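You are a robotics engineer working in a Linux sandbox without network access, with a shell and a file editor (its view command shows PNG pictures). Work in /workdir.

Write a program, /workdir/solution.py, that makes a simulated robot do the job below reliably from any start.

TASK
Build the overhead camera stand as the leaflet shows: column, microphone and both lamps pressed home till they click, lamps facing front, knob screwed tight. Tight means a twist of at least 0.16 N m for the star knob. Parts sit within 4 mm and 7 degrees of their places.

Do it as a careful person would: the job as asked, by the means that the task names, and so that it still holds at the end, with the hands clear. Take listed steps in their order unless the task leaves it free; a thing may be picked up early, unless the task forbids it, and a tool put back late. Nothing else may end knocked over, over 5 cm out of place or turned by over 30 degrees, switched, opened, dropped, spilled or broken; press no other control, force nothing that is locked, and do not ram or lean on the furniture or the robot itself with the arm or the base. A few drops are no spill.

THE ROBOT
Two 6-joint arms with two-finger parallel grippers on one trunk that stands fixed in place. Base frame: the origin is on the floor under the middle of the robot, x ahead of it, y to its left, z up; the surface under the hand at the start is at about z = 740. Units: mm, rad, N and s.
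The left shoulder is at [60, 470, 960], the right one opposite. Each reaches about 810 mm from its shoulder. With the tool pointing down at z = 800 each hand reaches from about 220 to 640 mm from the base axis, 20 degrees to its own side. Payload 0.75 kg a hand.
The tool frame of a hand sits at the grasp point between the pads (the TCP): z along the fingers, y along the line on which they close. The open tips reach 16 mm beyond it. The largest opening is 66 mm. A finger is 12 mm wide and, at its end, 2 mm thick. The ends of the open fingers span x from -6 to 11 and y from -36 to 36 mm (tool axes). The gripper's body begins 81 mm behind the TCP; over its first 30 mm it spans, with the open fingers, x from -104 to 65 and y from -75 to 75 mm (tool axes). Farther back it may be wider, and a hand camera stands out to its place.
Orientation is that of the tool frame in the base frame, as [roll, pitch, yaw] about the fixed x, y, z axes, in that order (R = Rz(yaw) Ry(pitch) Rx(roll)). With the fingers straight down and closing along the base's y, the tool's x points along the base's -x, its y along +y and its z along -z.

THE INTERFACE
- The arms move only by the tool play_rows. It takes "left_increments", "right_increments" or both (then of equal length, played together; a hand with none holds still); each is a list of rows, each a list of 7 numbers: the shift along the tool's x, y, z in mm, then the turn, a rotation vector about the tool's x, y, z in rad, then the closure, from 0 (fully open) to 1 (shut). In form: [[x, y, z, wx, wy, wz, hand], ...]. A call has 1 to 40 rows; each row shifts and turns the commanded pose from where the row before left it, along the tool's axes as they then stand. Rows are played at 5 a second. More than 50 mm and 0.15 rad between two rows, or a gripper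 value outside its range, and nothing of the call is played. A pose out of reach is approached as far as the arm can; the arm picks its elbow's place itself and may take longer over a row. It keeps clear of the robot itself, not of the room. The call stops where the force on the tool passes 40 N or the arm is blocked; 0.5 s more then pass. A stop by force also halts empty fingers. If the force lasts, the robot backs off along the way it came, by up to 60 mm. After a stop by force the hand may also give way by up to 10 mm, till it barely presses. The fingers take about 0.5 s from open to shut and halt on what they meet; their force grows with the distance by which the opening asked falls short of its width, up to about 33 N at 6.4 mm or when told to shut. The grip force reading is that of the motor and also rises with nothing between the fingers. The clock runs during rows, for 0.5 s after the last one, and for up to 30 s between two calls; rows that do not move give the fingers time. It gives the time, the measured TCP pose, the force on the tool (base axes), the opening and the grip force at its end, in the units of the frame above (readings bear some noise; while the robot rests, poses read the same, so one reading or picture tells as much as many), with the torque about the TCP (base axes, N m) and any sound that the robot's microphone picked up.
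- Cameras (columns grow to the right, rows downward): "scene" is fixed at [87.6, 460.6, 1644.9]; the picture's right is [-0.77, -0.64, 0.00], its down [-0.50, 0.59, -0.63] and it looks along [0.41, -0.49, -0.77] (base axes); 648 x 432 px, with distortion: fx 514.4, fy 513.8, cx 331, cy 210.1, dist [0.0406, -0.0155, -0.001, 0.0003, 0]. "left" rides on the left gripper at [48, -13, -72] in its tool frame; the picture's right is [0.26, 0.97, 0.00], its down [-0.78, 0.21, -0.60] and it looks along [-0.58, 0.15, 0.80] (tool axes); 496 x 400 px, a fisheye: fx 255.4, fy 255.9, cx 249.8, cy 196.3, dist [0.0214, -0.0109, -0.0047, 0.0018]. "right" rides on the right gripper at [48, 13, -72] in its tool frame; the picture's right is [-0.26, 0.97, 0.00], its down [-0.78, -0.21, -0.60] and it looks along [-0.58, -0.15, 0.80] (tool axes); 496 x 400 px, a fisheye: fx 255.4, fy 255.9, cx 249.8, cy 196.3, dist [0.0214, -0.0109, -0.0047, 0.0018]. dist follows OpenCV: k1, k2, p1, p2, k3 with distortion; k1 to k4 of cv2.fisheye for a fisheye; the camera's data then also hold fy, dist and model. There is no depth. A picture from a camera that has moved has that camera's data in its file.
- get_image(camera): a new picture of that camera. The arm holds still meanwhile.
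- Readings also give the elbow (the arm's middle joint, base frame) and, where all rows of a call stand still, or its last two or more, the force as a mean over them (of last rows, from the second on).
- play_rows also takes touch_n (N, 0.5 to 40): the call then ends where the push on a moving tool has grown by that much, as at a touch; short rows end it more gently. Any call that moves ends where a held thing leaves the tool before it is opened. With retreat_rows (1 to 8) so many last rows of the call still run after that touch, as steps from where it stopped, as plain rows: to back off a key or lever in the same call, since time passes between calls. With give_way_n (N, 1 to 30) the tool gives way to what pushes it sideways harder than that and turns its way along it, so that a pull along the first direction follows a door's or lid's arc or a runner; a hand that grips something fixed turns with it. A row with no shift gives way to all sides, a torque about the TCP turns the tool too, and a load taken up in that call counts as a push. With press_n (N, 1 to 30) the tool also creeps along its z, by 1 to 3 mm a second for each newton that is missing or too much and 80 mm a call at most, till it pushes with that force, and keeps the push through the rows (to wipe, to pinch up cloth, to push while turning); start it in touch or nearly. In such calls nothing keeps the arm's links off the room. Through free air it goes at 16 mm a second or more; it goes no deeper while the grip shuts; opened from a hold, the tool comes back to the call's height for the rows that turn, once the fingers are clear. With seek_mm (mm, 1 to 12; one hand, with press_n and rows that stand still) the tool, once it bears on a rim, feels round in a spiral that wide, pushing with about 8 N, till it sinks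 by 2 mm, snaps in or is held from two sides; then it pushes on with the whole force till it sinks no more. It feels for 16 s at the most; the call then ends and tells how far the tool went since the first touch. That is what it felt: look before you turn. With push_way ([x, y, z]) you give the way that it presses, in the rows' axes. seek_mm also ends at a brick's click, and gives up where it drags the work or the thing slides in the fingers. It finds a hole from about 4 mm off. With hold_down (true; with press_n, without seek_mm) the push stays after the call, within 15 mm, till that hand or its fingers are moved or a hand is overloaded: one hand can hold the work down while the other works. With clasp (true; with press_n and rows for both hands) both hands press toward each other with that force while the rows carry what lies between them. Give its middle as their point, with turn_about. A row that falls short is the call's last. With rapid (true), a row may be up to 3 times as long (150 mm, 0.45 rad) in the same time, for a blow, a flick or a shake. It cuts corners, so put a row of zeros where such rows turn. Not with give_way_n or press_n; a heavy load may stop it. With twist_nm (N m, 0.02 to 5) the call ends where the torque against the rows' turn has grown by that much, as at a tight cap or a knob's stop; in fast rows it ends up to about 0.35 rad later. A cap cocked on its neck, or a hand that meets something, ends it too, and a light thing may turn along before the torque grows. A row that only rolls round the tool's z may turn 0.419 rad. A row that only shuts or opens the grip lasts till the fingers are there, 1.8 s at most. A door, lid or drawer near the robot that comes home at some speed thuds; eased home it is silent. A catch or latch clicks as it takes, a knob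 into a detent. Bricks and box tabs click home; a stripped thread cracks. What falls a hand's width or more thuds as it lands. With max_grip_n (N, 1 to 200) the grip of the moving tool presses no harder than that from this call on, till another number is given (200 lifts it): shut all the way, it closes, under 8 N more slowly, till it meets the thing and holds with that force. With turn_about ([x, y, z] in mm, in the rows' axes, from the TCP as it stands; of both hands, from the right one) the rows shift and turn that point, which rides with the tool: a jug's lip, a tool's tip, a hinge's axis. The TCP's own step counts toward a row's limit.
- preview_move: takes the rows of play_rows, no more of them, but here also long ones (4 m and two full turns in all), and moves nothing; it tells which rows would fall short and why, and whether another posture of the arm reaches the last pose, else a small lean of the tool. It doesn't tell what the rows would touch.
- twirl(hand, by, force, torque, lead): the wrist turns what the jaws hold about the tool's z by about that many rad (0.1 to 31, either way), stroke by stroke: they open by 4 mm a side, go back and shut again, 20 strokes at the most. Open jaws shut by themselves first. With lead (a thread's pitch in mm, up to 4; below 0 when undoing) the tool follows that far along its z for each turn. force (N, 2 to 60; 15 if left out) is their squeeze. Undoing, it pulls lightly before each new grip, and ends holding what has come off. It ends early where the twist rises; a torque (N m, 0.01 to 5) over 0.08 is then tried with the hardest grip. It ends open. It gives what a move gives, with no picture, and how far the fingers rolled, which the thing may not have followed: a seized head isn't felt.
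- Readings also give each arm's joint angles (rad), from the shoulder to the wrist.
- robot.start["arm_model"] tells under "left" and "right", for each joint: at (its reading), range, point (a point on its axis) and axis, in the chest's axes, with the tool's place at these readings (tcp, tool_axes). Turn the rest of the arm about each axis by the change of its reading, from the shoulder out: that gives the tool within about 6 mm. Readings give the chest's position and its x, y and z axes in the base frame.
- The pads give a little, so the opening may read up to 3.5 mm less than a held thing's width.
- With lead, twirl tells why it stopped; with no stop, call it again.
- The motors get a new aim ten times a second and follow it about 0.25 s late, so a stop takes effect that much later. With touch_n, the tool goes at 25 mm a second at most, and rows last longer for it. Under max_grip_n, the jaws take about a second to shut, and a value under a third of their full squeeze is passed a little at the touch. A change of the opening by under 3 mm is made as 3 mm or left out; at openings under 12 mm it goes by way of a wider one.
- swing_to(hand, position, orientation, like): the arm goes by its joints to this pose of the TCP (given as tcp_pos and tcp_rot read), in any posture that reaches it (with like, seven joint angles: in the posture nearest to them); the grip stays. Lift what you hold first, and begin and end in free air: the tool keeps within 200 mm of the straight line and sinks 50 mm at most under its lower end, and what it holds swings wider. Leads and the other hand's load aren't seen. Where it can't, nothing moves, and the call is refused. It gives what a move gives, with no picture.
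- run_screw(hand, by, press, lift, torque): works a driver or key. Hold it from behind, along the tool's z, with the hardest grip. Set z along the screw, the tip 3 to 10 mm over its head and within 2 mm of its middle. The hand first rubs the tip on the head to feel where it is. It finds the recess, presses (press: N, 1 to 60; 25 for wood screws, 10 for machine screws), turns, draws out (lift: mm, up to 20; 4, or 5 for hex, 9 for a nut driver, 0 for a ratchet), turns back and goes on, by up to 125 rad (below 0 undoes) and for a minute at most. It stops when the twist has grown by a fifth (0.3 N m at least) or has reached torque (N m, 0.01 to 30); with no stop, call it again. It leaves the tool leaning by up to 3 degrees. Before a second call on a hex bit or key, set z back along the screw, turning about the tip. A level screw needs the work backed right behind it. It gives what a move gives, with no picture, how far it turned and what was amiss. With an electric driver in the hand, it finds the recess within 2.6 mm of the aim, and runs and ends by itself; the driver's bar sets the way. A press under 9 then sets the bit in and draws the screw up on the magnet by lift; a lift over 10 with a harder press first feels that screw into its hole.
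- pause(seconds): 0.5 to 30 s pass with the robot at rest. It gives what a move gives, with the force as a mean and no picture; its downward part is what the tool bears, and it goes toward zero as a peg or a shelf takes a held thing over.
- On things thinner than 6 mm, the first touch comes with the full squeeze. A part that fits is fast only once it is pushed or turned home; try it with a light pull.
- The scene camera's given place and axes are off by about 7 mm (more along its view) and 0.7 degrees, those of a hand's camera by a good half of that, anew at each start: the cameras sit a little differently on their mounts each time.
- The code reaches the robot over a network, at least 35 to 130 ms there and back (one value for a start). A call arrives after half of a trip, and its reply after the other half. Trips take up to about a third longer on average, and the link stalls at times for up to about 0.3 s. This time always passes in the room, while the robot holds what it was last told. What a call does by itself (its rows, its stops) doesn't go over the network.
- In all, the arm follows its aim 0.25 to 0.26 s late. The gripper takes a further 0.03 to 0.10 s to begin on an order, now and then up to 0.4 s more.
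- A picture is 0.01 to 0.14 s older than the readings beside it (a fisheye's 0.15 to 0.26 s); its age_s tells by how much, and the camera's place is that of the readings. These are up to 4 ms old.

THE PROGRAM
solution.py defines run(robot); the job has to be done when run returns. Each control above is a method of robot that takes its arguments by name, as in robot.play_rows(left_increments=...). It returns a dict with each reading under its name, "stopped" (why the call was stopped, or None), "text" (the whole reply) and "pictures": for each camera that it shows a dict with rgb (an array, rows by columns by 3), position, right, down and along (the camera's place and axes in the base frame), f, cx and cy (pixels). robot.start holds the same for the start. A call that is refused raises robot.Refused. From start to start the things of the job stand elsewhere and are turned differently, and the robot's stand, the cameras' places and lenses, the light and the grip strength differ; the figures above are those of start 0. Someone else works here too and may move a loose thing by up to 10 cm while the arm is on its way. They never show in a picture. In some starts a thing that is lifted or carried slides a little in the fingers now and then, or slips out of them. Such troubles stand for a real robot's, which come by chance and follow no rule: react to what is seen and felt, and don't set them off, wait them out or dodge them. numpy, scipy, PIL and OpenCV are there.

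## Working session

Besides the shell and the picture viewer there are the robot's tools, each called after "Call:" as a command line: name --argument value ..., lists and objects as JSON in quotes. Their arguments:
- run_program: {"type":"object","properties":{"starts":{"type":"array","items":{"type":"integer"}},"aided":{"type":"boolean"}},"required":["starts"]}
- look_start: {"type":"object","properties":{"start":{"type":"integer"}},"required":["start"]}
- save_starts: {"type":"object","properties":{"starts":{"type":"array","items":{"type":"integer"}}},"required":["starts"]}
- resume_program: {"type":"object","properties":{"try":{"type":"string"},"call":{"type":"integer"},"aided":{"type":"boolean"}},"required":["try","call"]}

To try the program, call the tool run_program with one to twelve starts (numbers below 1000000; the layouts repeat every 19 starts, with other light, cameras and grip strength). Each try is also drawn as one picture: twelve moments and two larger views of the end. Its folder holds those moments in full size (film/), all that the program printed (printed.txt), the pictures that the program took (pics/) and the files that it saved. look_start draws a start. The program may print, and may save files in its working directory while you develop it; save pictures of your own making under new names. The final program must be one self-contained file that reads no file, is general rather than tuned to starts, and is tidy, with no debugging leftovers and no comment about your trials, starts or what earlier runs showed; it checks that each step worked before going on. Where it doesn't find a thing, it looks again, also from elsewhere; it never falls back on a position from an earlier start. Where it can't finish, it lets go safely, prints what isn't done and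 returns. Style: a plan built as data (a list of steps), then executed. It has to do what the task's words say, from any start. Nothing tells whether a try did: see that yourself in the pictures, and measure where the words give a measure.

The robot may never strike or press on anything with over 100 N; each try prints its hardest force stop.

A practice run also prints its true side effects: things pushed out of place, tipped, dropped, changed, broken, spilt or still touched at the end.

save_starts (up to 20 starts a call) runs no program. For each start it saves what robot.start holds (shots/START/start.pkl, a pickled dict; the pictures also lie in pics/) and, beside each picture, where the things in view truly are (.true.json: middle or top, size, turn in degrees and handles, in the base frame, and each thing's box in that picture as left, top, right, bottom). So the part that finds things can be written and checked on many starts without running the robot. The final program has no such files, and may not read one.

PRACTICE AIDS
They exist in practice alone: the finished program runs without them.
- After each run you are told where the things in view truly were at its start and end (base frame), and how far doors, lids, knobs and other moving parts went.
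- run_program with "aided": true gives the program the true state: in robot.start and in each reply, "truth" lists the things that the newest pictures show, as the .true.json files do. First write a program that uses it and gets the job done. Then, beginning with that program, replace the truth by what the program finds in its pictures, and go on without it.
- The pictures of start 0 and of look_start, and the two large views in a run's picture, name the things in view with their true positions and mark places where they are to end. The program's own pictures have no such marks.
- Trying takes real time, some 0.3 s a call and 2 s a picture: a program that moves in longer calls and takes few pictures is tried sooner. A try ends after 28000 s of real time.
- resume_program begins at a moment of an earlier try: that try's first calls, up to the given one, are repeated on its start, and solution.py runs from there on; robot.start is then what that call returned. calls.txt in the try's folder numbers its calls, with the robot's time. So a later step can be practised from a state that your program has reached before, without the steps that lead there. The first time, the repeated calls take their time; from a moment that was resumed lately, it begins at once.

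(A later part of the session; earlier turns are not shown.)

```bash
cd /workdir && cat src/d_view.py
```

```text
# ---------------------------------------------------------------- pictures
GREYS = ('metal', 'white')


class View:
    """One picture, its lens, and the camera's pose as far as it is known."""

    def __init__(self, picture):
        self.rgb = np.asarray(picture['rgb'])
        self.height, self.width = self.rgb.shape[:2]
        self.focal = np.array([picture['f'], picture.get('fy', picture['f'])], float)
        self.centre = np.array([picture['cx'], picture['cy']], float)
        self.dist = np.array(picture.get('dist', np.zeros(5)), float)
        self.fisheye = picture.get('model') == 'fisheye'
        axes = np.array([picture[k] for k in ('right', 'down', 'along')], float).T
        self.T = pose(picture['position'], Rotation.from_matrix(axes).as_matrix())
        self.smooth = cv2.GaussianBlur(self.rgb.astype(np.float32), (0, 0), 0.7)
        self.free = np.zeros((self.height, self.width), np.uint8)
        self.free[3:-3, 3:-3] = 1
        if self.fisheye:
            v, u = np.indices(self.free.shape)
            self.free[np.hypot(u - self.centre[0], v - self.centre[1]) > 1.03 * self.focal[0]] = 0

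    def pixels(self, points):
        """Pixels of points in the outer frame."""
        x = (np.asarray(points, float) - self.T[:3, 3]) @ self.T[:3, :3]
        k = self.dist
        if self.fisheye:
            r = np.maximum(np.hypot(x[..., 0], x[..., 1]), 1e-9)
            t = np.minimum(np.arctan2(r, x[..., 2]), 1.6)
            s = t * t
            xy = x[..., :2] * (t * (1 + s * (k[0] + s * (k[1] + s * (k[2] + s * k[3])))) / r)[..., None]
        else:
            a, b = np.moveaxis(np.clip(x[..., :2] / np.maximum(x[..., 2:], 1e-3), -1.2, 1.2), -1, 0)
            s = a * a + b * b
            g = 1 + s * (k[0] + s * (k[1] + s * k[4]))
            xy = np.stack([a * g + 2 * k[2] * a * b + k[3] * (s + 2 * a * a),
                           b * g + k[2] * (s + 2 * b * b) + 2 * k[3] * a * b], -1)
        return xy * self.focal + self.centre

    def rays(self, pixels):
        xy = (np.asarray(pixels, float).reshape(-1, 2) - self.centre) / self.focal
        k = self.dist
        if self.fisheye:
            r = np.maximum(np.linalg.norm(xy, axis=1), 1e-9)
            t = r
            for _ in range(4):
                s = t * t
                t = r / (1 + s * (k[0] + s * (k[1] + s * (k[2] + s * k[3]))))
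            x = np.c_[xy * (np.sin(t) / r)[:, None], np.cos(t)]
        else:
            x = unit(np.c_[cv2.undistortPoints(xy[:, None], np.eye(3), k)[:, 0], np.ones(len(xy))])
        return x @ self.T[:3, :3].T

    def on_level(self, pixels, z):
        d = self.rays(pixels)
        return self.T[:3, 3] + d * ((z - self.T[2, 3]) / np.minimum(d[:, 2], -1e-3))[:, None]

    def at(self, image, uv):
        """An image's values at these pixels, zero outside."""
        u, v = np.rint(uv[..., 0]).astype(int), np.rint(uv[..., 1]).astype(int)
        inside = (u >= 0) & (u < self.width) & (v >= 0) & (v < self.height)
        values = image[np.clip(v, 0, self.height - 1), np.clip(u, 0, self.width - 1)]
        return values * (inside if values.ndim == inside.ndim else inside[..., None])

    def sort_colours(self, cast=None):
        """Rate each pixel for each paint, against the table's grey. Gives the camera's colour cast."""
        log = np.log(self.smooth + 2)
        uv = np.mgrid[0:self.width:6, 0:self.height:6].reshape(2, -1).T
        spots = self.at(log, uv[(self.at(self.free, uv) > 0) & (self.rays(uv)[:, 2] < -0.25)])
        spots = spots if len(spots) > 50 else log[self.free > 0]
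        spots = spots[spots[:, 1] > np.percentile(spots[:, 1], 88) - 0.42]
        if cast is None:
            tint = spots - spots[:, 1:2]
            cast = np.median(tint[tint[:, 2] > np.percentile(tint[:, 2], 45)], axis=0)
        log -= np.float32(cast + np.median(spots[:, 1]))
        a, b, light = log[..., 0] - log[..., 1], log[..., 2] - log[..., 1], log[..., 1]
        hue, vivid = np.degrees(np.arctan2(-b, a)), np.hypot(a, b)
        warm = ramp(0.5 * a - 0.85 * b, 0.10, 0.17)
        grey = ramp(vivid, 0.3, 0.2) * (1 - warm)
        plain = np.clip(np.dstack([400 * a, 400 * b, 200 * light])[::3, ::3] + 128, 0, 255).astype(np.uint8)
        odd = cv2.absdiff(plain, cv2.medianBlur(plain, 31)).max(2)
        paints = dict(wood=warm * ramp(vivid, 0.62, 0.48) * ramp(hue, 30, 42) * ramp(light, -0.9, -0.6),
                      yellow=ramp(vivid, 0.42, 0.6) * ramp(np.abs(hue - 78), 19, 13),
                      orange=ramp(vivid, 0.34, 0.5) * ramp(np.abs(hue - 44), 19, 13),
                      red=ramp(vivid, 0.25, 0.45) * ramp(np.abs(hue - 6), 24, 15),
                      teal=ramp(-a, 0.12, 0.3) * ramp(np.abs(b), 0.32, 0.2),
                      dark=ramp(light, -0.25, -0.5) * ramp(vivid, 0.55, 0.4),
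                      metal=np.maximum(grey, 0.35 * ramp(vivid, 0.4, 0.3)) * ramp(light, -0.95, -0.6),
                      white=np.maximum(grey, 0.35 * ramp(vivid, 0.4, 0.3)) * ramp(light, -0.7, -0.35),
                      light=ramp(light, -0.75, -0.4),
                      odd=cv2.resize(ramp(odd, 8, 24), (self.width, self.height)))
        self.paints = {name: (255 * rating).astype(np.uint8) for name, rating in paints.items()}
        return cast

    def silhouette(self):
        """A copy that shows only the wood, without the gaps that the parts leave in it."""
        view = copy(self)
        wood = cv2.morphologyEx(self.paints['wood'] * self.free, cv2.MORPH_OPEN, disc(5))
        wood = cv2.morphologyEx(wood, cv2.MORPH_CLOSE, disc(45))
        view.smooth = cv2.GaussianBlur(np.dstack([wood] * 3).astype(np.float32), (0, 0), 1.2)
        view.paints = dict(self.paints, wood=wood)
        return view

    def border(self, solid, T):
        """The outline, in pixels, of the box round a solid."""
        corners = carry(T, list(product(*zip(solid.lo, solid.hi))))
        if (carry(inv(self.T), corners)[:, 2] < 3).any():
            return None
        share = np.linspace(0, 1, 5)[:, None]
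        points = np.vstack([a + share * (b - a) for a, b in rim(corners, self.T)])
        return np.rint(self.pixels(points)).astype(np.int32)

    def unexplained(self, paint, bodies):
        """The pixels of a paint that stand out and belong to none of these bodies."""
        rating = self.paints[paint].copy()
        if paint in GREYS:
            rating = cv2.multiply(rating, self.paints['odd'], scale=1 / 255)
        alike = GREYS if paint in GREYS else (paint,)
        for shape, T in bodies:
            for solid in shape.solids:
                border = self.border(solid, T) if solid.paint in alike else None
                if border is not None:
                    cv2.fillPoly(rating, [border], 0)
                    cv2.polylines(rating, [border], True, 0, 3)
        return rating

    def colours(self, shape, T, others):
        """How well the picture's colours bear out a shape, from 0 to 1."""
        uv = self.pixels(carry(T, shape.corners))
        lo, hi = uv.min(0), uv.max(0)
        lo, hi = np.maximum(lo - 0.15 * (hi - lo), 0), np.minimum(hi + 0.15 * (hi - lo), self.free.shape[::-1])
        uv = np.mgrid[lo[0]:hi[0]:28j, lo[1]:hi[1]:28j].reshape(2, -1).T
        uv = uv[self.at(self.free, uv) > 0]
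        eye, rays = self.T[:3, 3], self.rays(uv)
        depth = shape.hit(carry(inv(T), eye), rays @ T[:3, :3])
        inside = np.isfinite(depth.min(0))
        shown = inside & ~self.hidden(eye + rays * np.minimum(depth.min(0), 1e4)[:, None], others)
        agree, count = 0.0, 0.0
        for i, solid in enumerate(shape.solids):
            if solid.paint:
                own = uv[shown & (depth.argmin(0) == i)]
                agree, count = agree + self.at(self.paints[solid.paint], own).sum() / 255, count + len(own)
        paint = shape.solids[0].paint
        spill = 0 if paint in GREYS else self.at(self.unexplained(paint, others), uv[~inside]).sum() / 255
        return float(agree / max(count, 1)), float(spill / max(count, 1))

    def hidden(self, points, bodies, slack=1.2):
        """Which points lie behind one of the bodies, given as (shape, pose)."""
        eye = self.T[:3, 3]
        rays = points - eye
        reach = 1 - slack / np.linalg.norm(rays, axis=1)
        out = np.zeros(len(points), bool)
        for shape, T in bodies:
            if shape.solids and len(points):
                out |= shape.hit(carry(inv(T), eye), rays @ T[:3, :3]).min(0) < reach
        return out

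    def in_line(self, shape, T, bodies):
        """Those of the bodies that may stand between the camera and a shape."""
        def cone(shape, T):
            sight = carry(T, shape.bounds.mean(0)) - self.T[:3, 3]
            return unit(sight), np.arcsin(shape.size / 2 / norm(sight)) if norm(sight) > shape.size / 2 else np.pi
        if not shape.solids:
            return []
        sight, width = cone(shape, T)
        return [body for body in bodies for other, extra in [cone(*body)]
                if np.arccos(np.clip(sight @ other, -1, 1)) < width + extra]

    def marks(self, shape, T, others=(), spacing=3.5):
        """The points of a shape's lines that this picture shows."""
        rows = shape.outline(carry(inv(T), self.T[:3, 3]))
        index = np.nonzero(rows[:, 9] > 0)[0]
        rows = rows[index]
        X = carry(T, rows[:, :3])
        uv = self.pixels(X)
        step = self.pixels(X + 0.5 * rows[:, 3:6] @ T[:3, :3].T) - uv
        pitch = 2 * np.linalg.norm(step, axis=1) * shape.pitch
        stride = np.clip(np.rint(spacing / np.maximum(pitch, 0.1)), 1, 8).astype(int)
        keep = index % stride == 0
        keep[keep] = ~self.hidden(carry(T, rows[keep, 6:9]), [(shape, T)])
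        whole = (rows[keep, 9] * stride[keep]).sum()
        keep &= self.at(self.free, uv) > 0
        keep[keep] = ~self.hidden(X[keep], others)
        X, uv, normal = X[keep], uv[keep], unit(step[keep])[:, ::-1] * [-1, 1]
        pull = np.stack([((self.pixels(X + 0.01 * e) - uv) * normal).sum(1) * 100 for e in np.eye(3)], 1)
        return SimpleNamespace(uv=uv, normal=normal, weight=rows[keep, 9], line=rows[keep, 10].astype(int),
                               share=(rows[keep, 9] * stride[keep]).sum() / max(whole, 1e-6),
                               scale=np.linalg.norm(pull, axis=1), pull=np.c_[pull, np.cross(X - T[:3, 3], pull)])

    def edges(self, marks, reach):
        """Offsets along each mark's normal, and how strong an edge lies at each."""
        d = np.arange(-reach - 1, reach + 1.01, 0.5)
        spots = (marks.uv[:, None] + d[None, :, None] * marks.normal[:, None]).astype(np.float32)
        along = (marks.normal[:, None, ::-1] * [1, -1]).astype(np.float32)
        colour = sum(cv2.remap(self.smooth, spots + s * along, None, cv2.INTER_LINEAR,
                               borderMode=cv2.BORDER_REPLICATE) for s in (-1.2, 0, 1.2)) / 3
        slope = (colour[:, 2:] - colour[:, :-2]) / np.sqrt(colour[:, 1:-1].mean(2, keepdims=True) + 12)
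        total, count = slope.copy(), np.ones(len(slope))
        same = (marks.line[1:] == marks.line[:-1]) & (np.linalg.norm(np.diff(marks.uv, axis=0), axis=1) < 9)
        total[1:] += slope[:-1] * same[:, None, None]
        total[:-1] += slope[1:] * same[:, None, None]
        count[1:] += same
        count[:-1] += same
        slope = total / count[:, None, None]
        grey = slope.mean(2, keepdims=True)
        strength = np.sqrt(grey[..., 0] ** 2 + 2.0 * ((slope - grey) ** 2).mean(2))
        strength *= self.at(self.free, spots[:, 1:-1])
        a, b, c = strength[:, :-2], strength[:, 1:-1], strength[:, 2:]
        peak = (b > a) & (b >= c) & (a > 0) & (c > 0)
        return d[2:-2] + peak * 0.25 * (a - c) / np.minimum(a - 2 * b + c, -1e-6), peak * b

    def match(self, marks, width):
        """For each mark the offset of the likeliest edge, and how clear that edge is (0 to 1)."""
        d, strength = self.edges(marks, np.ceil(2.2 * width + 1))
        clear = clearness(strength)
        best = np.argmax(clear * strength ** 0.3 * np.exp(-0.5 * (d / width) ** 2), axis=1)
        rows = np.arange(len(d))
        return d[rows, best], clear[rows, best]

    def scan(self, marks, cover, rng):
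        """Of the nudges that a covariance allows, the one that lays most marks on edges."""
        width = np.sqrt(((marks.pull @ cover) * marks.pull).sum(1)).mean()
        reach = np.ceil(min(3 * width + 3, 45))
        clear = clearness(self.edges(marks, reach)[1], 0.45).astype(np.float32)
        stiff = np.linalg.inv(cover)
        mean, rows = np.zeros(6), np.arange(len(clear))
        for blur in np.geomspace(max(1.0, width / 3), 0.8, 3):
            near = cv2.dilate(clear, np.ones((1, 2 * int(blur) + 1), np.uint8))
            near = cv2.blur(cv2.dilate(near, np.ones((1, 3), np.uint8)), (2 * int(blur) + 3, 1))
            near[:, [0, -1]] = near.mean(1, keepdims=True)
            tries = mean + rng.standard_normal((500, 6)) @ np.linalg.cholesky(cover).T
            tries[0] = mean
            at = np.clip(np.rint(2 * (tries @ marks.pull.T + reach)).astype(int), 0, near.shape[1] - 1)
            score = near[rows, at] @ marks.weight / marks.weight.sum() - 0.004 * ((tries @ stiff) * tries).sum(1)
            best = tries[np.argsort(-score)[:20]]
            mean, cover = best[0], np.cov(best.T) + 0.02 * cover
        return mean

    def align(self, shape, start, cover, others=(), guess=None, seed=0):
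        """Fit a shape to the picture's edges, from a pose known to within a covariance."""
        rng, stiff = np.random.default_rng(seed), np.linalg.inv(cover)
        T, search = start, cover
        if guess is not None:
            near = spread(3 + shape.size / 60, 50, 30, min(12, 900 / shape.size))
            T, search = guess, np.linalg.inv(stiff + np.diag(near ** -2.0))
        others = self.in_line(shape, T, others)
        for width in (0, 0, 1.8, 1.2, 1.0):
            marks = self.marks(shape, T, others)
            if len(marks.uv) < 8:
                return None
            if not width:
                if np.sqrt(((marks.pull @ search) * marks.pull).sum(1)).mean() > 1.2:
                    T, search = nudged(T, self.scan(marks, search, rng)), search / 9
                continue
            grain = 0.55 + 0.16 * marks.scale
            offset, clear = self.match(marks, width * np.median(grain) / 0.8)
            trust = marks.weight * clear / grain ** 2 / (1 + 0.25 * np.bincount(marks.line)[marks.line])
            step, drift = np.zeros(6), gap(T, start)
            for _ in range(4):
                miss = (offset - marks.pull @ step) / grain
                weighted = marks.pull.T * trust / (1 + (miss / width) ** 2) ** 2
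                knowledge = 2 * weighted @ marks.pull
                step = np.linalg.solve(knowledge + stiff, 2 * weighted @ offset - stiff @ drift)
            T = nudged(T, step)
        hit = clear * np.exp(-0.5 * ((offset - marks.pull @ step) / grain) ** 2)
        drift = gap(T, start)
        edges = float(hit @ marks.weight / marks.weight.sum())
        agree, spill = self.colours(shape, T, others) if shape.solids else (1.0, 0.0)
        return SimpleNamespace(T=T, knowledge=knowledge, edges=edges, agree=agree, spill=spill,
                               score=edges * agree, share=marks.share, count=float(marks.weight.sum()),
                               surprise=float(np.sqrt(drift @ stiff @ drift)))


def ramp(x, zero, one):
    return np.clip((np.float32(x) - zero) / (one - zero), 0, 1)


def disc(size):
    return cv2.getStructuringElement(cv2.MORPH_ELLIPSE, (size, size))


def rim(points, camera):
    """The pairs of points between which the outline of their hull runs, seen from a camera."""
    x = carry(inv(camera), points)
    flat_view = (x[:, :2] / np.maximum(x[:, 2:], 2)).astype(np.float32)
    hull = points[cv2.convexHull(flat_view, returnPoints=False)[:, 0]]
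    return list(zip(hull, np.roll(hull, -1, axis=0)))


def clearness(strength, faint=0.2):
    return strength ** 2 / (strength ** 2 + faint ** 2)
```

```bash
cd /workdir && cat src/e_parts.py src/f_world.py
```

```text
# ---------------------------------------------------------------- the kit
# Every part has z up from its foot and its front toward -y, as it sits in the finished stand.
TABLE, BOARD = 740.0, 18.0


def kit_shapes():
    kit = {name: Shape() for name in ('base', 'battery', 'column', 'short spacer', 'long spacer', 'lamp bar',
                                      'lamp', 'boom', 'knob', 'counterweight', 'microphone', 'camera')}
    kit['board'] = Shape(3.0)
    kit['board'].box(0, 0, 250, 250, 0, BOARD, 'wood', foot=0.5)
    s = kit['base']
    s.box(0, 0, 160, 140, 0, 16, 'dark', fillet=5.5, foot=0.5)
    s.box(0, 20, 39.6, 39.6, 16, 52, 'dark', hole=(20.6, 20.6, 16))
    s.box(50, -45, 54, 31, 16, 33, 'dark', hole=(48, 25, 16))
    kit['battery'].box(0, 0, 44, 22, 0, 75, 'teal', fillet=4)
    kit['column'].box(0, 0, 20, 20, 0, 146, 'metal')
    kit['column'].drum(0, 0, 3.8, 146, 160, 'metal', side=0.5, top=0.5)
    kit['short spacer'].box(0, 0, 29.6, 29.6, 0, 22, 'orange', hole=(21, 21, -1))
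    kit['long spacer'].box(0, 0, 29.6, 29.6, 0, 40, 'dark', hole=(21, 21, -1))
    s = kit['lamp bar']
    s.box(0, 0, 194, 36, 0, 12, 'metal')
    s.box(0, 0, 31, 31, 12, 26, 'metal', hole=(22.6, 22.6, -1))
    for x in (-78, 78):
        s.box(x, 0, 9, 9, 12, 20, 'metal', weight=0.6)
    kit['lamp'].box(0, 0, 36, 28, 0, 36, 'dark', fillet=2)
    kit['lamp'].patch((-15.3, -14, 5.2), (15.3, -14, 32.6), 'light')
    s = kit['boom']
    s.box(0, -4, 36, 166, 0, 12, 'metal')
    s.box(0, 0, 31, 31, 12, 26, 'metal', hole=(22.6, 22.6, -1))
    s.drum(0, 59.5, 4.8, 12, 29.5, 'metal')
    s.drum(0, -55.3, 3.6, 12, 20, 'metal')
    s.box(0, -113, 70, 52, 0, 16, 'dark', hole=(64.6, 46.6, 4))
    s.ring(11.7, -113, 4, 12.8, 1, -1)
    s = kit['knob']
    s.drum(0, 0, 17.2, 14, 27, 'red', fillet=2.5)
    s.drum(0, 0, 16.1, 0, 3.7, 'dark')
    s.drum(0, 0, 8, 3.7, 14, 'dark', top=0, foot=0)
    kit['counterweight'].drum(0, 0, 17.9, 0, 24, 'yellow', bore=5.0)
    kit['microphone'].drum(0, 0, 7.7, 0, 26.3, 'dark', top=0)
    kit['microphone'].ball(34.3, 11.2, 'metal')
    s = kit['camera']
    s.box(0, 0, 60, 42, 0, 28, 'white', fillet=3)
    s.patch((-26.2, -15.9, 28), (14.2, 15.9, 28), None)
    s.drum(12, 0, 11, -11, 0, 'dark', top=0)
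    for y in (-11.5, 0, 11.5):
        s.drum(21.8, y, 3.3, 27, 28.1, 'red' if y > 0 else None, foot=0, side=0)
    return kit


SHAPES = kit_shapes()

# For each kind: how many times it looks the same in a full turn (0 if round), and the ways
# in which it can lie, each as a turn from upright about its own x or y.
UPRIGHT, ON_BACK, ON_FRONT, ON_SIDE, OTHER_SIDE, INVERTED = (EX, 0), (EX, -90), (EX, 90), (EY, 90), (EY, -90), (EY, 180)
HABITS = {
    'board': (4, [UPRIGHT]),
    'base': (1, [UPRIGHT]),
    'boom': (1, [UPRIGHT, INVERTED, ON_SIDE, OTHER_SIDE]),
    'lamp bar': (2, [UPRIGHT, INVERTED, ON_BACK]),
    'camera': (1, [UPRIGHT, INVERTED, ON_BACK, ON_FRONT, ON_SIDE, OTHER_SIDE]),
    'battery': (2, [UPRIGHT, ON_BACK, ON_SIDE]),
    'knob': (0, [UPRIGHT, INVERTED, ON_BACK]),
    'counterweight': (0, [UPRIGHT, ON_BACK, (EX, 40)]),
    'short spacer': (4, [UPRIGHT, ON_BACK]),
    'column': (4, [UPRIGHT, ON_BACK]),
    'lamp': (1, [UPRIGHT, ON_BACK, ON_FRONT]),
    'long spacer': (4, [UPRIGHT, ON_BACK]),
    'microphone': (0, [UPRIGHT, (EX, 85)]),
}

# The parts in the order in which they are looked for: kind, board, and the nest that the board has for it.
NESTS = {
    'boom': ('boom', 'right', (-80, 36, 26)),
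    'lamp bar': ('lamp bar', 'left', (0, 5, 26)),
    'camera': ('camera', 'right', (60, -75, 18)),
    'column': ('column', 'left', (-70, 85, 4)),
    'left lamp': ('lamp', 'left', (-45, -75, 18)),
    'right lamp': ('lamp', 'left', (45, -75, 18)),
    'battery': ('battery', 'right', (70, 85, 4)),
    'knob': ('knob', 'right', (0, -5, 18)),
    'counterweight': ('counterweight', 'right', (0, 85, 18)),
    'short spacer': ('short spacer', 'left', (70, 85, 18)),
    'long spacer': ('long spacer', 'left', (0, 85, 18)),
    'microphone': ('microphone', 'right', (75, 5, 18)),
}

# Where a part is gripped, best first: the axes along which the fingers may close ('r' for any way across a
# round part), its width there, and the middle of the grip.
GRIPS = {
    'base': [('xy', 39.6, (0, 20, 36))],
    'battery': [('y', 22, (0, 0, 56)), ('x', 44, (0, 0, 56))],
    'column': [('xy', 20, (0, 0, 100)), ('xy', 20, (0, 0, 125))],
    'short spacer': [('xy', 29.6, (0, 0, 12)), ('xy', 29.6, (0, 0, 15))],
    'long spacer': [('xy', 29.6, (0, 0, 26)), ('xy', 29.6, (0, 0, 31))],
    'lamp bar': [('y', 36, (0, 0, 7)), ('x', 31, (0, 0, 22))],
    'boom': [('x', 36, (0, 0, 7)), ('y', 31, (0, 0, 22))],
    'lamp': [('x', 36, (0, 0, 22)), ('y', 28, (0, 0, 22))],
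    'knob': [('r', 33.5, (0, 0, 20))],
    'counterweight': [('r', 35.8, (0, 0, 13)), ('r', 35.8, (0, 0, 16))],
    'microphone': [('r', 15.4, (0, 0, 12)), ('r', 22.4, (0, 0, 34.3))],
    'camera': [('y', 42, (0, 0, 23.5)), ('y', 42, (0, 0, 15))],
}
REVERSIBLE = ('battery', 'short spacer', 'long spacer', 'counterweight')


def twins(kind):
    """The turns about its upright axis that leave a part looking the same."""
    fold = HABITS[kind][0] or 24
    return [flat(0, 0, 0, 360 * i / fold) for i in range(fold)]


def stances(kind):
    """The poses in which a part can lie on the plane z = 0, with its middle over the origin."""
    shape, poses = SHAPES[kind], []
    for axis, degrees in HABITS[kind][1]:
        T = pose(R=turn(axis, degrees))
        foot = carry(T, shape.skin)[:, 2].min() if degrees else 0.0
        poses.append(shifted(T, -carry(T, shape.bounds.mean(0)) * [1, 1, 0] - foot * EZ))
    return poses


# ---------------------------------------------------------------- the gripper
PAD, TIP = np.array([3.0, 0, 9]), np.array([3.0, 0, 16])


@lru_cache(64)
def hand_points(opening, outward):
    """Points on the hand, in the tool's axes."""
    fingers = [(x, side * (opening / 2 + y), 16 - d) for d in (0, 4, 9, 15, 22, 30, 39, 49, 60, 71, 83, 95)
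               for x in np.linspace(-2.5 - min(0.36 * d, 29.5), 8.5 + min(0.28 * d, 18.5), 3)
               for y in np.linspace(0, 2 + min(0.42 * d, 36), 3) for side in (-1, 1)]
    blocks = [((-32, -75, -100), (22, 75, -81), 9), ((-38, -35, -225), (30, 35, -100), 16),
              ((-104, -26, -140), (-35, 26, -93), 12), ((38, -13 * outward - 12, -92), (65, -13 * outward + 12, -66), 10)]
    return np.vstack([fingers, *[Solid('box', lo, hi).skin(pitch) for lo, hi, pitch in blocks]])


def finger_pieces(opening):
    """Corner points of the convex pieces that make up both fingers, in the tool's axes."""
    heel = [(-32.5, 8.5, -68.5), (-12.4, 35.4, -68.5)]
    wedge = [(x, y, 16) for x in (-1.8, 7.9) for y in (0.1, 1.6)] + [(18.5, 24.8, -37), (15.9, 4.8, -28.8)]
    bulge = [(16.6 + 10 * np.cos(a), y, -49.4 + 10 * np.sin(a)) for a in np.arange(12) * np.pi / 6 for y in (7.8, 26.4)]
    carriage = list(product((-32, 20), (6, 45), (-66, -80)))
    return [(np.array(piece) + [0, opening / 2, 0]) * [1, side, 1]
            for piece in (wedge + heel, bulge + heel, bulge + carriage) for side in (-1, 1)]


def fingers_shape(opening, camera):
    """The outline of the fingers' pointed ends."""
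    shape = Shape(1.5)
    for piece in finger_pieces(opening)[:2]:
        for a, b in rim(piece, camera):
            low, high = sorted((a, b), key=lambda p: p[2])
            if high[2] > 0:
                low = high + (low - high) * min(1.0, 42 / max(high[2] - low[2], 1))
                sight = unit(camera[:3, 3] - high)
                shape.line(low, high, sight, sight)
    return shape


def mask_fingers(view):
    tool = view.T @ inv(view.arm.mount)
    mask = np.zeros_like(view.free)
    share = np.linspace(0, 1, 8)[:, None]
    for piece in finger_pieces(view.opening):
        border = np.vstack([a + share * (b - a) for a, b in rim(piece, view.arm.mount)])
        cv2.fillPoly(mask, [np.rint(view.pixels(carry(tool, border))).astype(np.int32)], 1)
    view.free[cv2.dilate(mask, disc(9)) > 0] = 0


# ---------------------------------------------------------------- what is known of the bench
class Thing:
    """A part or a board. Its pose is kept relative to what carries it: a hand, a part, or nothing."""

    def __init__(self, name, kind=None):
        self.name, self.kind = name, kind or name
        self.shape = SHAPES[self.kind]
        self.parent, self.local, self.pivot = None, None, np.zeros(3)

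    @property
    def T(self):
        return self.local if self.parent is None else self.parent.T @ self.local

    @property
    def middle(self):
        return carry(self.T, self.shape.bounds.mean(0))


class Belief:
    """A Kalman filter over the arms' joint errors, the cameras' mounts and the things' poses."""

    def __init__(self, arms, things):
        self.arms, self.things = arms, things
        keys = [*arms, *[(arm, 'mount') for arm in arms], *things]
        self.slot = {key: slice(6 * i, 6 * i + 6) for i, key in enumerate(keys)}
        self.P = np.eye(6 * len(keys))
        for arm in arms:
            self.forget(arm, np.full(6, 0.035))
            self.forget((arm, 'mount'), spread(4.5, 4.5, 0.35, 0.35))

    def forget(self, key, sigma):
        i = self.slot[key]
        self.P[i, :], self.P[:, i] = 0, 0
        self.doubt(key, sigma)

    def doubt(self, key, sigma, pivot=None):
        """Add to the uncertainty; a pivot is the point of a thing about which it may have turned."""
        M = np.diag(sigma) if pivot is None else lever(-key.local[:3, :3] @ pivot) * sigma
        self.P[self.slot[key], self.slot[key]] += M @ M.T

    def put(self, thing, T, sigma, parent=None):
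        thing.parent, thing.local = parent, T if parent is None else inv(parent.T) @ T
        self.forget(thing, sigma)

    def bodies(self, *without):
        return [(t.shape, t.T) for t in self.things if t.local is not None and t not in without]

    def aim(self, view):
        view.T = view.arm.chain(view.q + view.arm.offset)[0] @ view.arm.mount

    def effect(self, view, thing, origin):
        """How errors in the state show as a nudge of a thing (or the fingers) in front of a camera."""
        A = np.zeros((6, len(self.P)))
        tool, J = view.arm.chain(view.q + view.arm.offset)[:2]
        A[:, self.slot[view.arm, 'mount']] = -lever(origin - view.T[:3, 3]) @ np.kron(np.eye(2), tool[:3, :3])
        while isinstance(thing, Thing):
            axes = np.eye(3) if thing.parent is None else thing.parent.T[:3, :3]
            A[:, self.slot[thing]] = lever(origin - thing.T[:3, 3]) @ np.kron(np.eye(2), axes)
            thing = thing.parent
        if thing is not view.arm:
            A[:, self.slot[view.arm]] = -lever(origin - tool[:3, 3]) @ J
        return A

    def cover(self, view, thing):
        A = self.effect(view, thing, thing.T[:3, 3])
        return A @ self.P @ A.T

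    def learn(self, view, thing, fit):
        """Take in a fit of a thing, or of an arm's own fingers."""
        seen = inv(view.T) @ fit.T
        A = self.effect(view, thing, fit.T[:3, 3])
        cover = A @ self.P @ A.T
        gain = self.P @ A.T @ np.linalg.inv(cover)
        for _ in range(2):
            change = gain @ gap(view.T @ seen, thing.T)
            for arm in self.arms:
                arm.offset = arm.offset + change[self.slot[arm]]
                arm.mount = nudged(arm.mount, change[self.slot[arm, 'mount']])
            for t in self.things:
                if t.local is not None:
                    t.local = nudged(t.local, change[self.slot[t]])
            self.aim(view)
        self.P -= gain @ (cover - np.linalg.inv(np.linalg.inv(cover) + fit.knowledge)) @ gain.T
        self.P = (self.P + self.P.T) / 2

    def snapshot(self):
        return (self.P.copy(), [(a.offset, a.mount) for a in self.arms], [(t.parent, t.local) for t in self.things])

    def restore(self, snapshot):
        self.P = snapshot[0].copy()
        for arm, state in zip(self.arms, snapshot[1]):
            arm.offset, arm.mount = state
        for t, state in zip(self.things, snapshot[2]):
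            t.parent, t.local = state

    def fit(self, view, thing, guess=None):
        """The best fit of a thing in a picture; the less is known, the more tries it gets."""
        self.aim(view)
        cover, others, best = self.cover(view, thing), self.bodies(thing), None
        tries = 1 + int(min(np.sqrt(np.trace(cover[:3, :3])) / 5, 7 if thing.kind == 'board' else 2))
        for seed in range(tries):
            fit = view.align(thing.shape, thing.T, cover, others, best.T if best and seed % 2 else guess, seed)
            if fit and fit.share > 0.2 and (not best or fit.score / (1 + fit.spill) > best.score / (1 + best.spill)):
                best = fit
            if best and (best.edges > 0.85 or best.score < 0.15):
                break
        return best

    def see(self, view, thing, guess=None, least=0.3):
        """Fit a thing in a picture and, if it is plainly there, learn from the fit."""
        fit = self.fit(view, thing, guess)
        if fit is not None:
            fit.good = fit.score > least and fit.edges > 0.4 and fit.surprise < 6
            if fit.good:
                self.learn(view, thing, fit)
        return fit

    def floor(self, points):
        """The height of the table or board under each point."""
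        z = np.full(len(points), TABLE)
        for t in self.things:
            if t.kind == 'board' and t.local is not None:
                z[np.abs(carry(inv(t.T), points)[:, :2]).max(1) < 125] = TABLE + BOARD
        return z

    def guesses(self, thing, views, centre, radius, lying=None, count=8):
        """Poses near a place at which the pictures have a thing's colours."""
        cell, size = 4.0, thing.shape.size
        axes = [np.arange(max(c - radius, lo) - size / 2, min(c + radius, hi) + size / 2, cell)
                for c, lo, hi in zip(centre, (190, -680), (780, 680))]
        grid = np.stack([*np.meshgrid(*axes, indexing='ij'), np.zeros([len(a) for a in axes])], -1)
        level = thing.kind in ('board', 'base')
        grid[..., 2] = TABLE if level else self.floor(grid.reshape(-1, 3)).reshape(grid.shape[:2])
        core, others, pad = thing.shape.core(90 if level else 40), self.bodies(thing), int(size / 2 / cell) + 2
        for view in views:
            self.aim(view)
        ratings = {paint: [view.unexplained(paint, others) for view in views] for paint in {p for _, p in core}}
        layers = {}

        def layer(paint, height):
            if (paint, height) not in layers:
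                total, seen = 0.02 * 255 * 0.3, 0.02
                for view, rating in zip(views, ratings[paint]):
                    uv = view.pixels(grid + height * EZ).astype(np.float32)
                    free = cv2.remap(view.free, uv, None, cv2.INTER_NEAREST)
                    total, seen = total + cv2.remap(rating, uv, None, cv2.INTER_LINEAR) * free, seen + free
                layers[paint, height] = np.pad(np.float32(total / seen / 255), pad)
            return layers[paint, height]

        found, fold = [], HABITS[thing.kind][0]
        for number, stance in enumerate(stances(thing.kind)):
            if lying is not None and lying != (number > 0):
                continue
            period = 360 if number else 360 / fold if fold else 1
            for yaw in np.arange(0, period, 20 if size < 100 else 5):
                T = flat(0, 0, 0, yaw) @ stance
                score = np.zeros(grid.shape[:2], np.float32)
                for point, paint in core:
                    x, y, z = carry(T, point)
                    i, j = pad + round(x / cell), pad + round(y / cell)
                    score += layer(paint, 7 * int(z / 7) + 3)[i:i + score.shape[0], j:j + score.shape[1]]
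                score = cv2.GaussianBlur(score, (0, 0), 0.8) / len(core)
                for _ in range(2):
                    i, j = np.unravel_index(score.argmax(), score.shape)
                    found.append((score[i, j], number, yaw, period, shifted(T, grid[i, j])))
                    score[max(i - 7, 0):i + 8, max(j - 7, 0):j + 8] = 0
        kept = []
        for score, number, yaw, period, T in sorted(found, key=lambda f: -f[0]):
            if score > 0.25 and not any(n == number and abs(wrap(yaw - y, period)) < min(25, 2500 / size)
                                        and apart(T, other)[0] < 25 for n, y, other in kept):
                kept.append((number, yaw, T))
        return [T for _, _, T in kept[:count]]

    def weigh(self, thing, views, guess, parent=None):
        """Take a thing to be near a guessed pose, or in a place on its parent, and rate that by the pictures."""
        size = thing.shape.size
        level = thing.kind in ('board', 'base')
        tilt = 0.1 if level else 1.5 if tilt_of(guess) < 1 else 6
        loose = spread(25, 0.3 if level else 8, tilt, min(25, 1500 / size))
        self.put(thing, guess, spread(1.5, 0.7, 0.7, 2) if parent else loose, parent)
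        shown = [(v.marks(thing.shape, guess, self.bodies(thing)), v) for v in views]
        shown = sorted([(m.weight.sum() * m.share, v) for m, v in shown if m.share > 0.25], key=lambda s: -s[0])
        total, count, shares = 0.0, 1e-6, 0.0
        for i, (_, view) in enumerate(shown[:3]):
            fit = self.see(view, thing, None if i or parent else guess, least=0.15)
            if fit is not None:
                total += fit.count * fit.score / (1 + fit.spill)
                count, shares = count + fit.count, shares + fit.share
                if total / count < 0.2:
                    break
        return total / count * min(1.0, 0.55 + 0.55 * shares)

    def choose(self, thing, views, guesses, least, parent=None):
        """Settle on the best of some guesses, if the pictures bear it out. Tells whether they do."""
        thing.parent, thing.local = None, None
        before, best, after = self.snapshot(), 0.0, None
        for guess in guesses:
            score = self.weigh(thing, views, guess, parent) - 0.03 * (tilt_of(guess) > 10)
            if score > best:
                best, after = score, self.snapshot()
            self.restore(before)
            if best > 0.68:
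                break
        thing.score = best
        if best > least:
            self.restore(after)
        return best > least

    def find(self, thing, views, centre, radius):
        """Search the pictures for a thing near a place. Tells whether it was found."""
        thing.parent, thing.local = None, None
        guesses = [g for lying in (False, True) for g in self.guesses(thing, views, centre, radius, lying, 5 + 7 * lying)]
        return self.choose(thing, views, guesses, 0.33)
```

```bash
cd /workdir && cat src/g_plan.py; cat src/x_dev.py
```

```text
# ---------------------------------------------------------------- planning
STAND_OFF, LIFT, WRIST_REACH = 45.0, 32.0, 588.0
LEAFLET_SLOPE = 0.4


def backed(T, distance):
    """Tool poses drawn back along the fingers."""
    return T @ pose((0, 0, -distance))


def raised(T, height):
    return pose((0, 0, height)) @ T


def strain(arm, *poses):
    """How awkward the worst of some tool poses is for an arm; inf where one is out of reach."""
    costs = []
    for T in poses:
        q = arm.solve(T)
        room, lean = arm.room(q), np.arccos(np.clip(-T[..., 2, 2], -1, 1))
        cost = 1.6 * lean ** 2 + 1.5 * ramp(room, 0.3, 0) ** 2 + 0.1 * q[..., 5] ** 2 + 0.1 * q[..., 3] ** 2
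        costs.append(np.where(room < 0, np.inf, cost + 0.8 * np.maximum(T[..., 2, 0], 0)))
    return np.max(costs, axis=0)


def holds(kind, T):
    """The ways of gripping a part that lies at T, each with the tool's pose in the part's axes."""
    up, found = T[2, :3], []
    for rank, (axes, width, centre) in enumerate(GRIPS[kind]):
        if axes != 'r':
            across = [sign * {'x': EX, 'y': EY}[axis] for axis in axes for sign in (-1, 1)]
        elif abs(up[2]) > 0.97:
            across = [twin[:3, 0] for twin in twins(kind)]
        else:
            across = [turn(EZ, roll) @ unit(np.cross(EZ, up)) * sign for roll in (0, -15, 15, -30, 30) for sign in (-1, 1)]
        for y in [y for y in across if abs(y @ up) < 0.72]:
            for lean in np.arange(-64, 65, 8):
                z = turn(y, lean) @ unit((up @ y) * y - up)
                R = np.c_[np.cross(y, z), y, z]
                found.append(SimpleNamespace(tool=pose(centre - R @ PAD, R), width=width, centre=np.array(centre),
                                             round=axes == 'r', cost=0.35 * rank + abs(y @ up)))
    return found


class Planner(Belief):
    """Finds grips and ways that keep the hand clear of what is known to be on the bench."""

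    leaflet = np.inf

    def clearance(self, points, bodies):
        """How far some points keep from the table, the leaflet and these bodies, up to 40 mm."""
        x, y, z = points.T
        ahead = np.maximum(self.leaflet + LEAFLET_SLOPE * (z - TABLE) - x, y - 150)
        least = min(40.0, z.min() - TABLE, ahead.min())
        for shape, T in bodies:
            local = carry(inv(T), points)
            near = ((local > shape.bounds[0] - least) & (local < shape.bounds[1] + least)).all(1)
            if near.any():
                least = min(least, shape.distance(local[near]).min())
        return least

    def room(self, arm, opening, poses, bodies):
        """The hand's clearance in these poses; its body is given a wider berth than its fingers."""
        points = hand_points(round(opening), arm.outward)
        parts = ((points[points[:, 2] > -45], 0.0), (points[points[:, 2] <= -45], 3.0))
        return min(self.clearance(np.vstack([carry(T, part) for T in poses]), bodies) - berth for part, berth in parts)

    def way(self, arm, goal):
        """Joint angles that take the hand, and what it holds, up, across and down to a pose."""
        start, bodies = arm.T, self.bodies(arm.load)
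        points = hand_points(round(arm.width), arm.outward)[::2]
        if arm.load:
            points = np.vstack([points, carry(arm.load.local, arm.load.shape.skin)])

        def climb(T, level):
            poses = np.array([raised(T, h) for h in np.linspace(0, max(level - T[2, 3], 0), 6)])
            wrist = poses[:, :3, 3] - WRIST_TO_TCP * T[:3, 2] - arm.shoulder
            reach = max(WRIST_REACH, norm(wrist[0]))
            over = np.linalg.norm(wrist[:, :2], axis=1) - np.sqrt(np.maximum(reach ** 2 - wrist[:, 2] ** 2, 0))
            poses[:, :2, 3] -= np.maximum(over, 0)[:, None] * unit(wrist[:, :2])
            return np.clip(arm.solve(poses), JOINT_LOW + arm.offset - 0.1, JOINT_HIGH + arm.offset + 0.05)

        def least(path):
            return min(self.clearance(carry(arm.chain(q)[0], points), bodies) for q in path)

        best, low = None, min(start[2, 3], goal[2, 3])
        for level in np.arange(low, max(low + 1, 1110), 30):
            up, down = climb(start, level), climb(goal, level)[::-1]
            across = np.linspace(up[-1], down[0], int(np.abs(down[0] - up[-1]).max() / 0.04) + 3)
            merit = min(least(across[1:-1]) / 22, least([*up[1:], *down[:-1]]) / 5)
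            if best is None or merit > best[0] + 0.02:
                best = merit, np.vstack([up, across, down])
            if merit >= 1:
                break
        if best[0] < 0:
            raise Trouble('there is no clear way')
        path = best[1]
        places = np.array([arm.chain(q)[0][:3, 3] for q in path])
        steps = np.maximum(np.abs(np.diff(path, axis=0)).max(1) / 0.085,
                           np.linalg.norm(np.diff(places, axis=0), axis=1) / (22 if arm.load else 30))
        way = np.r_[0, np.cumsum(steps + 1e-6)]
        shares = (1 - np.cos(np.linspace(0, np.pi, int(1.2 * way[-1]) + 3)[1:])) / 2
        return np.stack([np.interp(shares * way[-1], way, joint) for joint in path.T], 1)

    def viewpoint(self, point, distance, arms, unlike=()):
        """An arm and a pose from which its camera sees a point well, and otherwise than from some poses."""
        turns = np.array([facing(heading, lean) for heading in range(-150, 151, 15) for lean in range(-20, 51, 10)])
        options = []
        for arm, extra in product(arms, (0, 50, 100)):
            sight = arm.mount[:3, 3] + (distance + extra) * unit(np.array([16, 0, 32]) - arm.mount[:3, 3])
            poses = np.array([pose(point - R @ sight, R) for R in turns])
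            cost = strain(arm, poses) + extra / 70 + 0.15 * np.abs(arm.solve(poses) - arm.joints).sum(1)
            for T in unlike:
                cost += 3 * ramp(unit(poses[:, :3, 3] - point) @ unit(T[:3, 3] - point), 0.8, 1.0)
            options += [(c, arm, T) for c, T in zip(cost, poses) if np.isfinite(c)]
        for _, arm, T in sorted(options, key=lambda option: option[0]):
            if self.room(arm, WIDEST, [T], self.bodies()) > 25:
                return arm, T
        return None, None

    def best_pose(self, poses, opening, arms, bodies, rise=0.0):
        """The arm and the pose among some that is easiest to take up, coming from behind or above."""
        options = [(c + 0.03 * np.abs(arm.solve(T) - arm.joints).sum(), arm, T) for arm in arms
                   for c, T in zip(strain(arm, poses, raised(poses, rise)), poses) if np.isfinite(c)]
        best = (np.inf, None, None)
        for cost, arm, T in sorted(options, key=lambda option: option[0])[:150]:
            if cost < best[0]:
                cost += crowding(self.room(arm, opening, [T, raised(T, rise)], bodies))
                best = min(best, (cost, arm, T), key=lambda option: option[0])
        return best[1:]

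    def plan_move(self, part, start, seats, rise, falls=(0,), lift=LIFT):
        """The best arm, grip and seat for taking a part from a pose to one of some seats, or None."""
        others, options = self.bodies(part), []
        flip = pose(2 * part.shape.bounds.mean(0) * EZ, turn(EX, 180))
        for lying in [start, start @ flip][:1 + (part.kind in REVERSIBLE)]:
            ways = holds(part.kind, lying)
            tools = np.array([way.tool for way in ways]).reshape(-1, 4, 4)
            picks, places = lying @ tools, np.array(seats)[:, None] @ tools
            for arm in self.arms:
                q = arm.solve(picks)
                cost = strain(arm, picks, raised(picks, lift), backed(picks, STAND_OFF)) + [way.cost for way in ways]
                cost = cost + 0.03 * np.abs(q - arm.joints).sum(1) + 0.05 * np.abs(arm.solve(places) - q).sum(2)
                cost += 1.3 * strain(arm, places, raised(places, rise), backed(places, 30))
                options += [(cost[i, j], arm, lying, ways[j], seats[i]) for i, j in np.argwhere(np.isfinite(cost))]
        best, at_pick, tried = None, {}, 0
        for cost, arm, lying, way, seat in sorted(options, key=lambda option: option[0]):
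            if tried > 400 or best and cost > best.cost:
                break
            if (arm, id(way)) not in at_pick:
                at_pick[arm, id(way)] = self.rate_pick(arm, part, lying, way, others)
            extra, opening = at_pick[arm, id(way)]
            for fall in falls if extra < np.inf else ():
                seated, tried = raised(seat, fall), tried + 1
                T = seated @ way.tool
                room = self.room(arm, way.width + 9, [T, backed(T, 15), backed(T, 30)], others)
                total = cost + extra + crowding(room) + fall / 25
                if total < (best.cost if best else np.inf):
                    best = SimpleNamespace(cost=total, arm=arm, lying=lying, hold=way, seat=seat, fall=fall,
                                           opening=opening)
                if room > 9:
                    break
        return best

    def rate_pick(self, arm, part, lying, way, others):
        """What it costs to take a part in some way, and how far to open the fingers for it."""
        shut = carry(way.tool, hand_points(round(way.width + 2), arm.outward))
        if part.shape.distance(shut).min() < 0.2:
            return np.inf, None
        T = lying @ way.tool
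        poses = [backed(T, d) for d in (0, 15, 30, STAND_OFF)]
        return min((crowding(self.room(arm, opening, poses, others)) + extra, opening)
                   for opening, extra in ((min(way.width + 16, WIDEST), 0.0), (way.width + 9, 0.4)))

    def free_spots(self, part):
        """Places on the table, within reach, where a part can be put down."""
        boards = [t.T[:2, 3] for t in self.things if t.kind == 'board']
        front, bodies = min(x for x, _ in boards), self.bodies(part)
        grid = [np.array([x, y, TABLE + 41]) for x in np.arange(front - 170, front + 200, 20)
                for y in np.arange(boards[1][1] - 190, boards[0][1] + 190, 20) if x > 260]
        ring = np.array([twin[:3, 0] for twin in twins('knob')]) * part.shape.size / 2
        spots = [p - 41 * EZ for p in grid if self.clearance(np.vstack([p + ring, p]), bodies) > 39]
        return sorted(spots, key=lambda p: norm(p - part.middle))

    def plan_detour(self, part, seats, rise, falls):
        """A first move that puts a part down so that a second can take it to its seat, or None."""
        spots, best = [], None
        for p in self.free_spots(part):
            if all(norm(p - other) > 110 for other in spots):
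                spots.append(p)
        for spot, (number, stance) in product(spots[:6], enumerate(stances(part.kind))):
            for yaw in range(0, 360, 45) if number or HABITS[part.kind][0] else [0]:
                rest = flat(*spot, yaw) @ stance
                first = self.plan_move(part, part.T, [rest @ twin for twin in twins(part.kind)], 30)
                if first and (not best or first.cost < best.cost):
                    second = self.plan_move(part, first.seat, seats, rise, falls)
                    first.cost += second.cost + 0.5 * (number > 0) if second else np.inf
                    if first.cost < (best.cost if best else np.inf):
                        best = first
        return best


def crowding(room):
    """The cost of having only so much room."""
    return np.inf if room < 1.5 else float(2.5 * ramp(room, 10, 1.5) ** 2)


# ---------------------------------------------------------------- development only
import pickle, time, traceback, os
np.set_printoptions(precision=1, suppress=True, linewidth=200)
ROBOT, JOB, DRAW = None, None, True


class Logged:
    def __init__(self, robot):
        self.robot, self.start, self.Refused, self.n, self.last = robot, robot.start, robot.Refused, 0, robot.start
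        self.f = open('log.pk', 'wb')
        pickle.dump(('start', None, robot.start), self.f)

    def __getattr__(self, name):
        if name.startswith('__'):

        def call(**k):
            o = getattr(self.robot, name)(**k)
            self.n += 1
            self.last = dict(self.last, **o)
            pickle.dump((name, k, o), self.f)
            self.f.flush()
            extra = [l[:230] for l in o['text'].split('\n') if not l.startswith(('clock', 'left', 'right_', 'right j', 'chest', 'taken', 'truth', 'stops so'))]
            if extra:
                note('   <', name, *extra)
            return o
        return call


def note(*a):
    head = f"[{ROBOT.n} {ROBOT.last.get('clock', 0):.0f}s]" if ROBOT else ''
    with open('notes.txt', 'a') as f:
        print(head, *[np.round(b, 2) if isinstance(b, (float, np.floating)) else b for b in a], file=f)


def six(T):
    return f'{T[:3, 3]} t{tilt_of(T):.1f} y{yaw_of(T):.1f}'


def overlay(v, bodies, zoom=1.5):
    im = (255 * (v.rgb[..., ::-1] / 255.) ** .7).astype(np.uint8)
    im = cv2.resize(im, None, fx=zoom, fy=zoom, interpolation=cv2.INTER_CUBIC)
    for i, (s, T) in enumerate(bodies):
        for u in v.marks(s, T, v.in_line(s, T, bodies[:i] + bodies[i + 1:]), 6).uv:
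            cv2.circle(im, tuple(np.rint((u + .5) * zoom * 4 - 2).astype(int)), 2, (0, 255, 0), -1, cv2.LINE_AA, 2)
    return cv2.rotate(im, cv2.ROTATE_180)


def hook(cls, name, before=None, after=None):
    old = getattr(cls, name)

    def new(self, *a, **k):
        if before:
            before(self, *a, **k)
        r = old(self, *a, **k)
        if after:
            after(self, r, *a, **k)
        return r
    setattr(cls, name, new)


def dump_state(job, start):
    def ref(x):
        if isinstance(x, Arm): return ('@arm', x.side)
        if isinstance(x, Thing): return ('@thing', x.name)
        if type(x) is list: return [ref(y) for y in x]
        return x
    skip = ('robot', 'shape', 'slot', 'things', 'arms', 'parts', 'boards', 'base')
    plain = lambda o: {k: ref(v) for k, v in vars(o).items() if k not in skip}
    start = {k: v for k, v in start.items() if k not in ('text', 'truth')}
    start['text'] = ''
    start['pictures'] = {k: dict(v, rgb=np.zeros((8, 8, 3), np.uint8)) for k, v in start['pictures'].items()}
    return dict(start=start, job=plain(job), arms=[plain(a) for a in job.arms], things=[plain(t) for t in job.things])


def load_state(robot):
    import base64, zlib
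    st = pickle.loads(zlib.decompress(base64.b64decode(STATE)))
    job = Job(SimpleNamespace(start=st['start']))
    def deref(x):
        if type(x) is tuple and x and isinstance(x[0], str) and x[0] == '@arm': return next(a for a in job.arms if a.side == x[1])
        if type(x) is tuple and x and isinstance(x[0], str) and x[0] == '@thing': return next(t for t in job.things if t.name == x[1])
        if type(x) is list: return [deref(y) for y in x]
        return x
    for o, d in [(job, st['job']), *zip(job.arms, st['arms']), *zip(job.things, st['things'])]:
        vars(o).update({k: deref(v) for k, v in d.items()})
    for o in [job, *job.arms]:
        o.robot = robot
    robot.first = st['start']
    return job


TRUE = {'base': 'camera stand base', 'battery': 'battery pack', 'boom': 'camera boom', 'camera': 'small camera', 'column': 'square column', 'lamp': 'little lamp', 'knob': 'star knob'}
CUR = [None]


def after_look(job, v, arm, *w):
    out = []
    for t, f in v.fits.items():
        if f is None and t not in w:
            continue
        s = f'{t.name} ' + (f'{f.edges:.2f}*{f.agree:.2f} sh{f.share:.1f} s{f.surprise:.0f}' if f else 'NONE')
        st = CUR[0]
        if st and t.name == st.part:
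            c = job.parts[st.carrier]
            rel = inv(c.T @ pose(st.seat)) @ t.T
            if norm(rel[:2, 3]) < 25:
                s += f' miss{rel[:3, 3]} t{tilt_of(rel):.1f} y{wrap(yaw_of(rel), 360 / (HABITS[t.kind][0] or 360)):.1f}'
                tr = ROBOT.last.get('truth') or []
                a = [x for x in tr if x['name'] == TRUE.get(t.kind, t.kind)]
                b = [x for x in tr if x['name'] == TRUE.get(c.kind, c.kind)]
                if a and b:
                    a = min(a, key=lambda x: norm(x['centre'] - t.middle))
                    s += f" ERR{(t.middle - c.middle - np.array(a['centre']) + b[0]['centre']) @ c.T[:3, :3]} tt{a['tilt']}/{b[0]['tilt']}"
            if t is arm.load:
                s += f' hand{carry(t.local, t.pivot)}{np.degrees(t.local[:3, 2])}'
        out.append(s)
    note('look', arm.side[0], '; '.join(out))
    if DRAW:
        cv2.imwrite(f'v{ROBOT.n:04d}.jpg', overlay(v, job.bodies()), [1, 88])


def show_move(job, m, part, *a, **k):
    if m:
        P, S = m.lying @ m.hold.tool, getattr(m, 'seat', m.lying) @ m.hold.tool
        note('take', part.name, m.arm.side, f'cost {m.cost:.1f} w{m.hold.width} c{m.hold.centre} open{m.opening} fall{getattr(m, "fall", 0)} last{getattr(m, "last", 0)} lean {180 - tilt_of(P):.0f}/{180 - tilt_of(S):.0f} read w{m.arm.width}', six(m.lying))


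def after_follow(arm, r, path, free=True, **k):
    if not free or not r:
        T = arm.chain(path[-1])[0]
        note('  contact', arm.side[0], 'short', gap(T, arm.T)[:3], 'at', arm.T[:3, 3], 'F', arm.force, 'w', arm.width)


hook(Bench, 'look', after=after_look)
hook(Bench, 'take', after=show_move)
hook(Arm, 'follow', after=after_follow)
hook(Belief, 'choose', after=lambda j, r, t, *a, **k: note('  choose', t.name, r, t.score, six(t.T) if r else ''))
hook(Bench, 'search', before=lambda j, p, *a: note('SEARCH', p.name))
hook(Bench, 'survey', after=lambda j, r: note('offsets', *[a.offset * 1000 for a in j.arms], *[gap(a.mount, a.bracket)[:3] for a in j.arms], 'leaflet', j.leaflet))
hook(Job, 'site_base', before=lambda j: note('== base', six(j.base.T)), after=lambda j, r: note('base at', six(j.base.T), j.stand_cost(j.base.T)))
hook(Job, 'fit_part', before=lambda j, s: (CUR.__setitem__(0, s), note('==', s.part, f'cpu {time.process_time():.0f}')))
hook(Job, 'press', before=lambda j, p, *a: note('press', p.name))
hook(Job, 'tighten', before=lambda j, p, *a: note('tighten', p.name))
plain_run = run


def run(robot):
    global ROBOT
    ROBOT = Logged(robot)
    try:
        plain_run(ROBOT)
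        note('END')
    except Exception as e:
        note(traceback.format_exc())
        print('FAILED', CUR[0] and CUR[0].part, repr(e)[:150])
```

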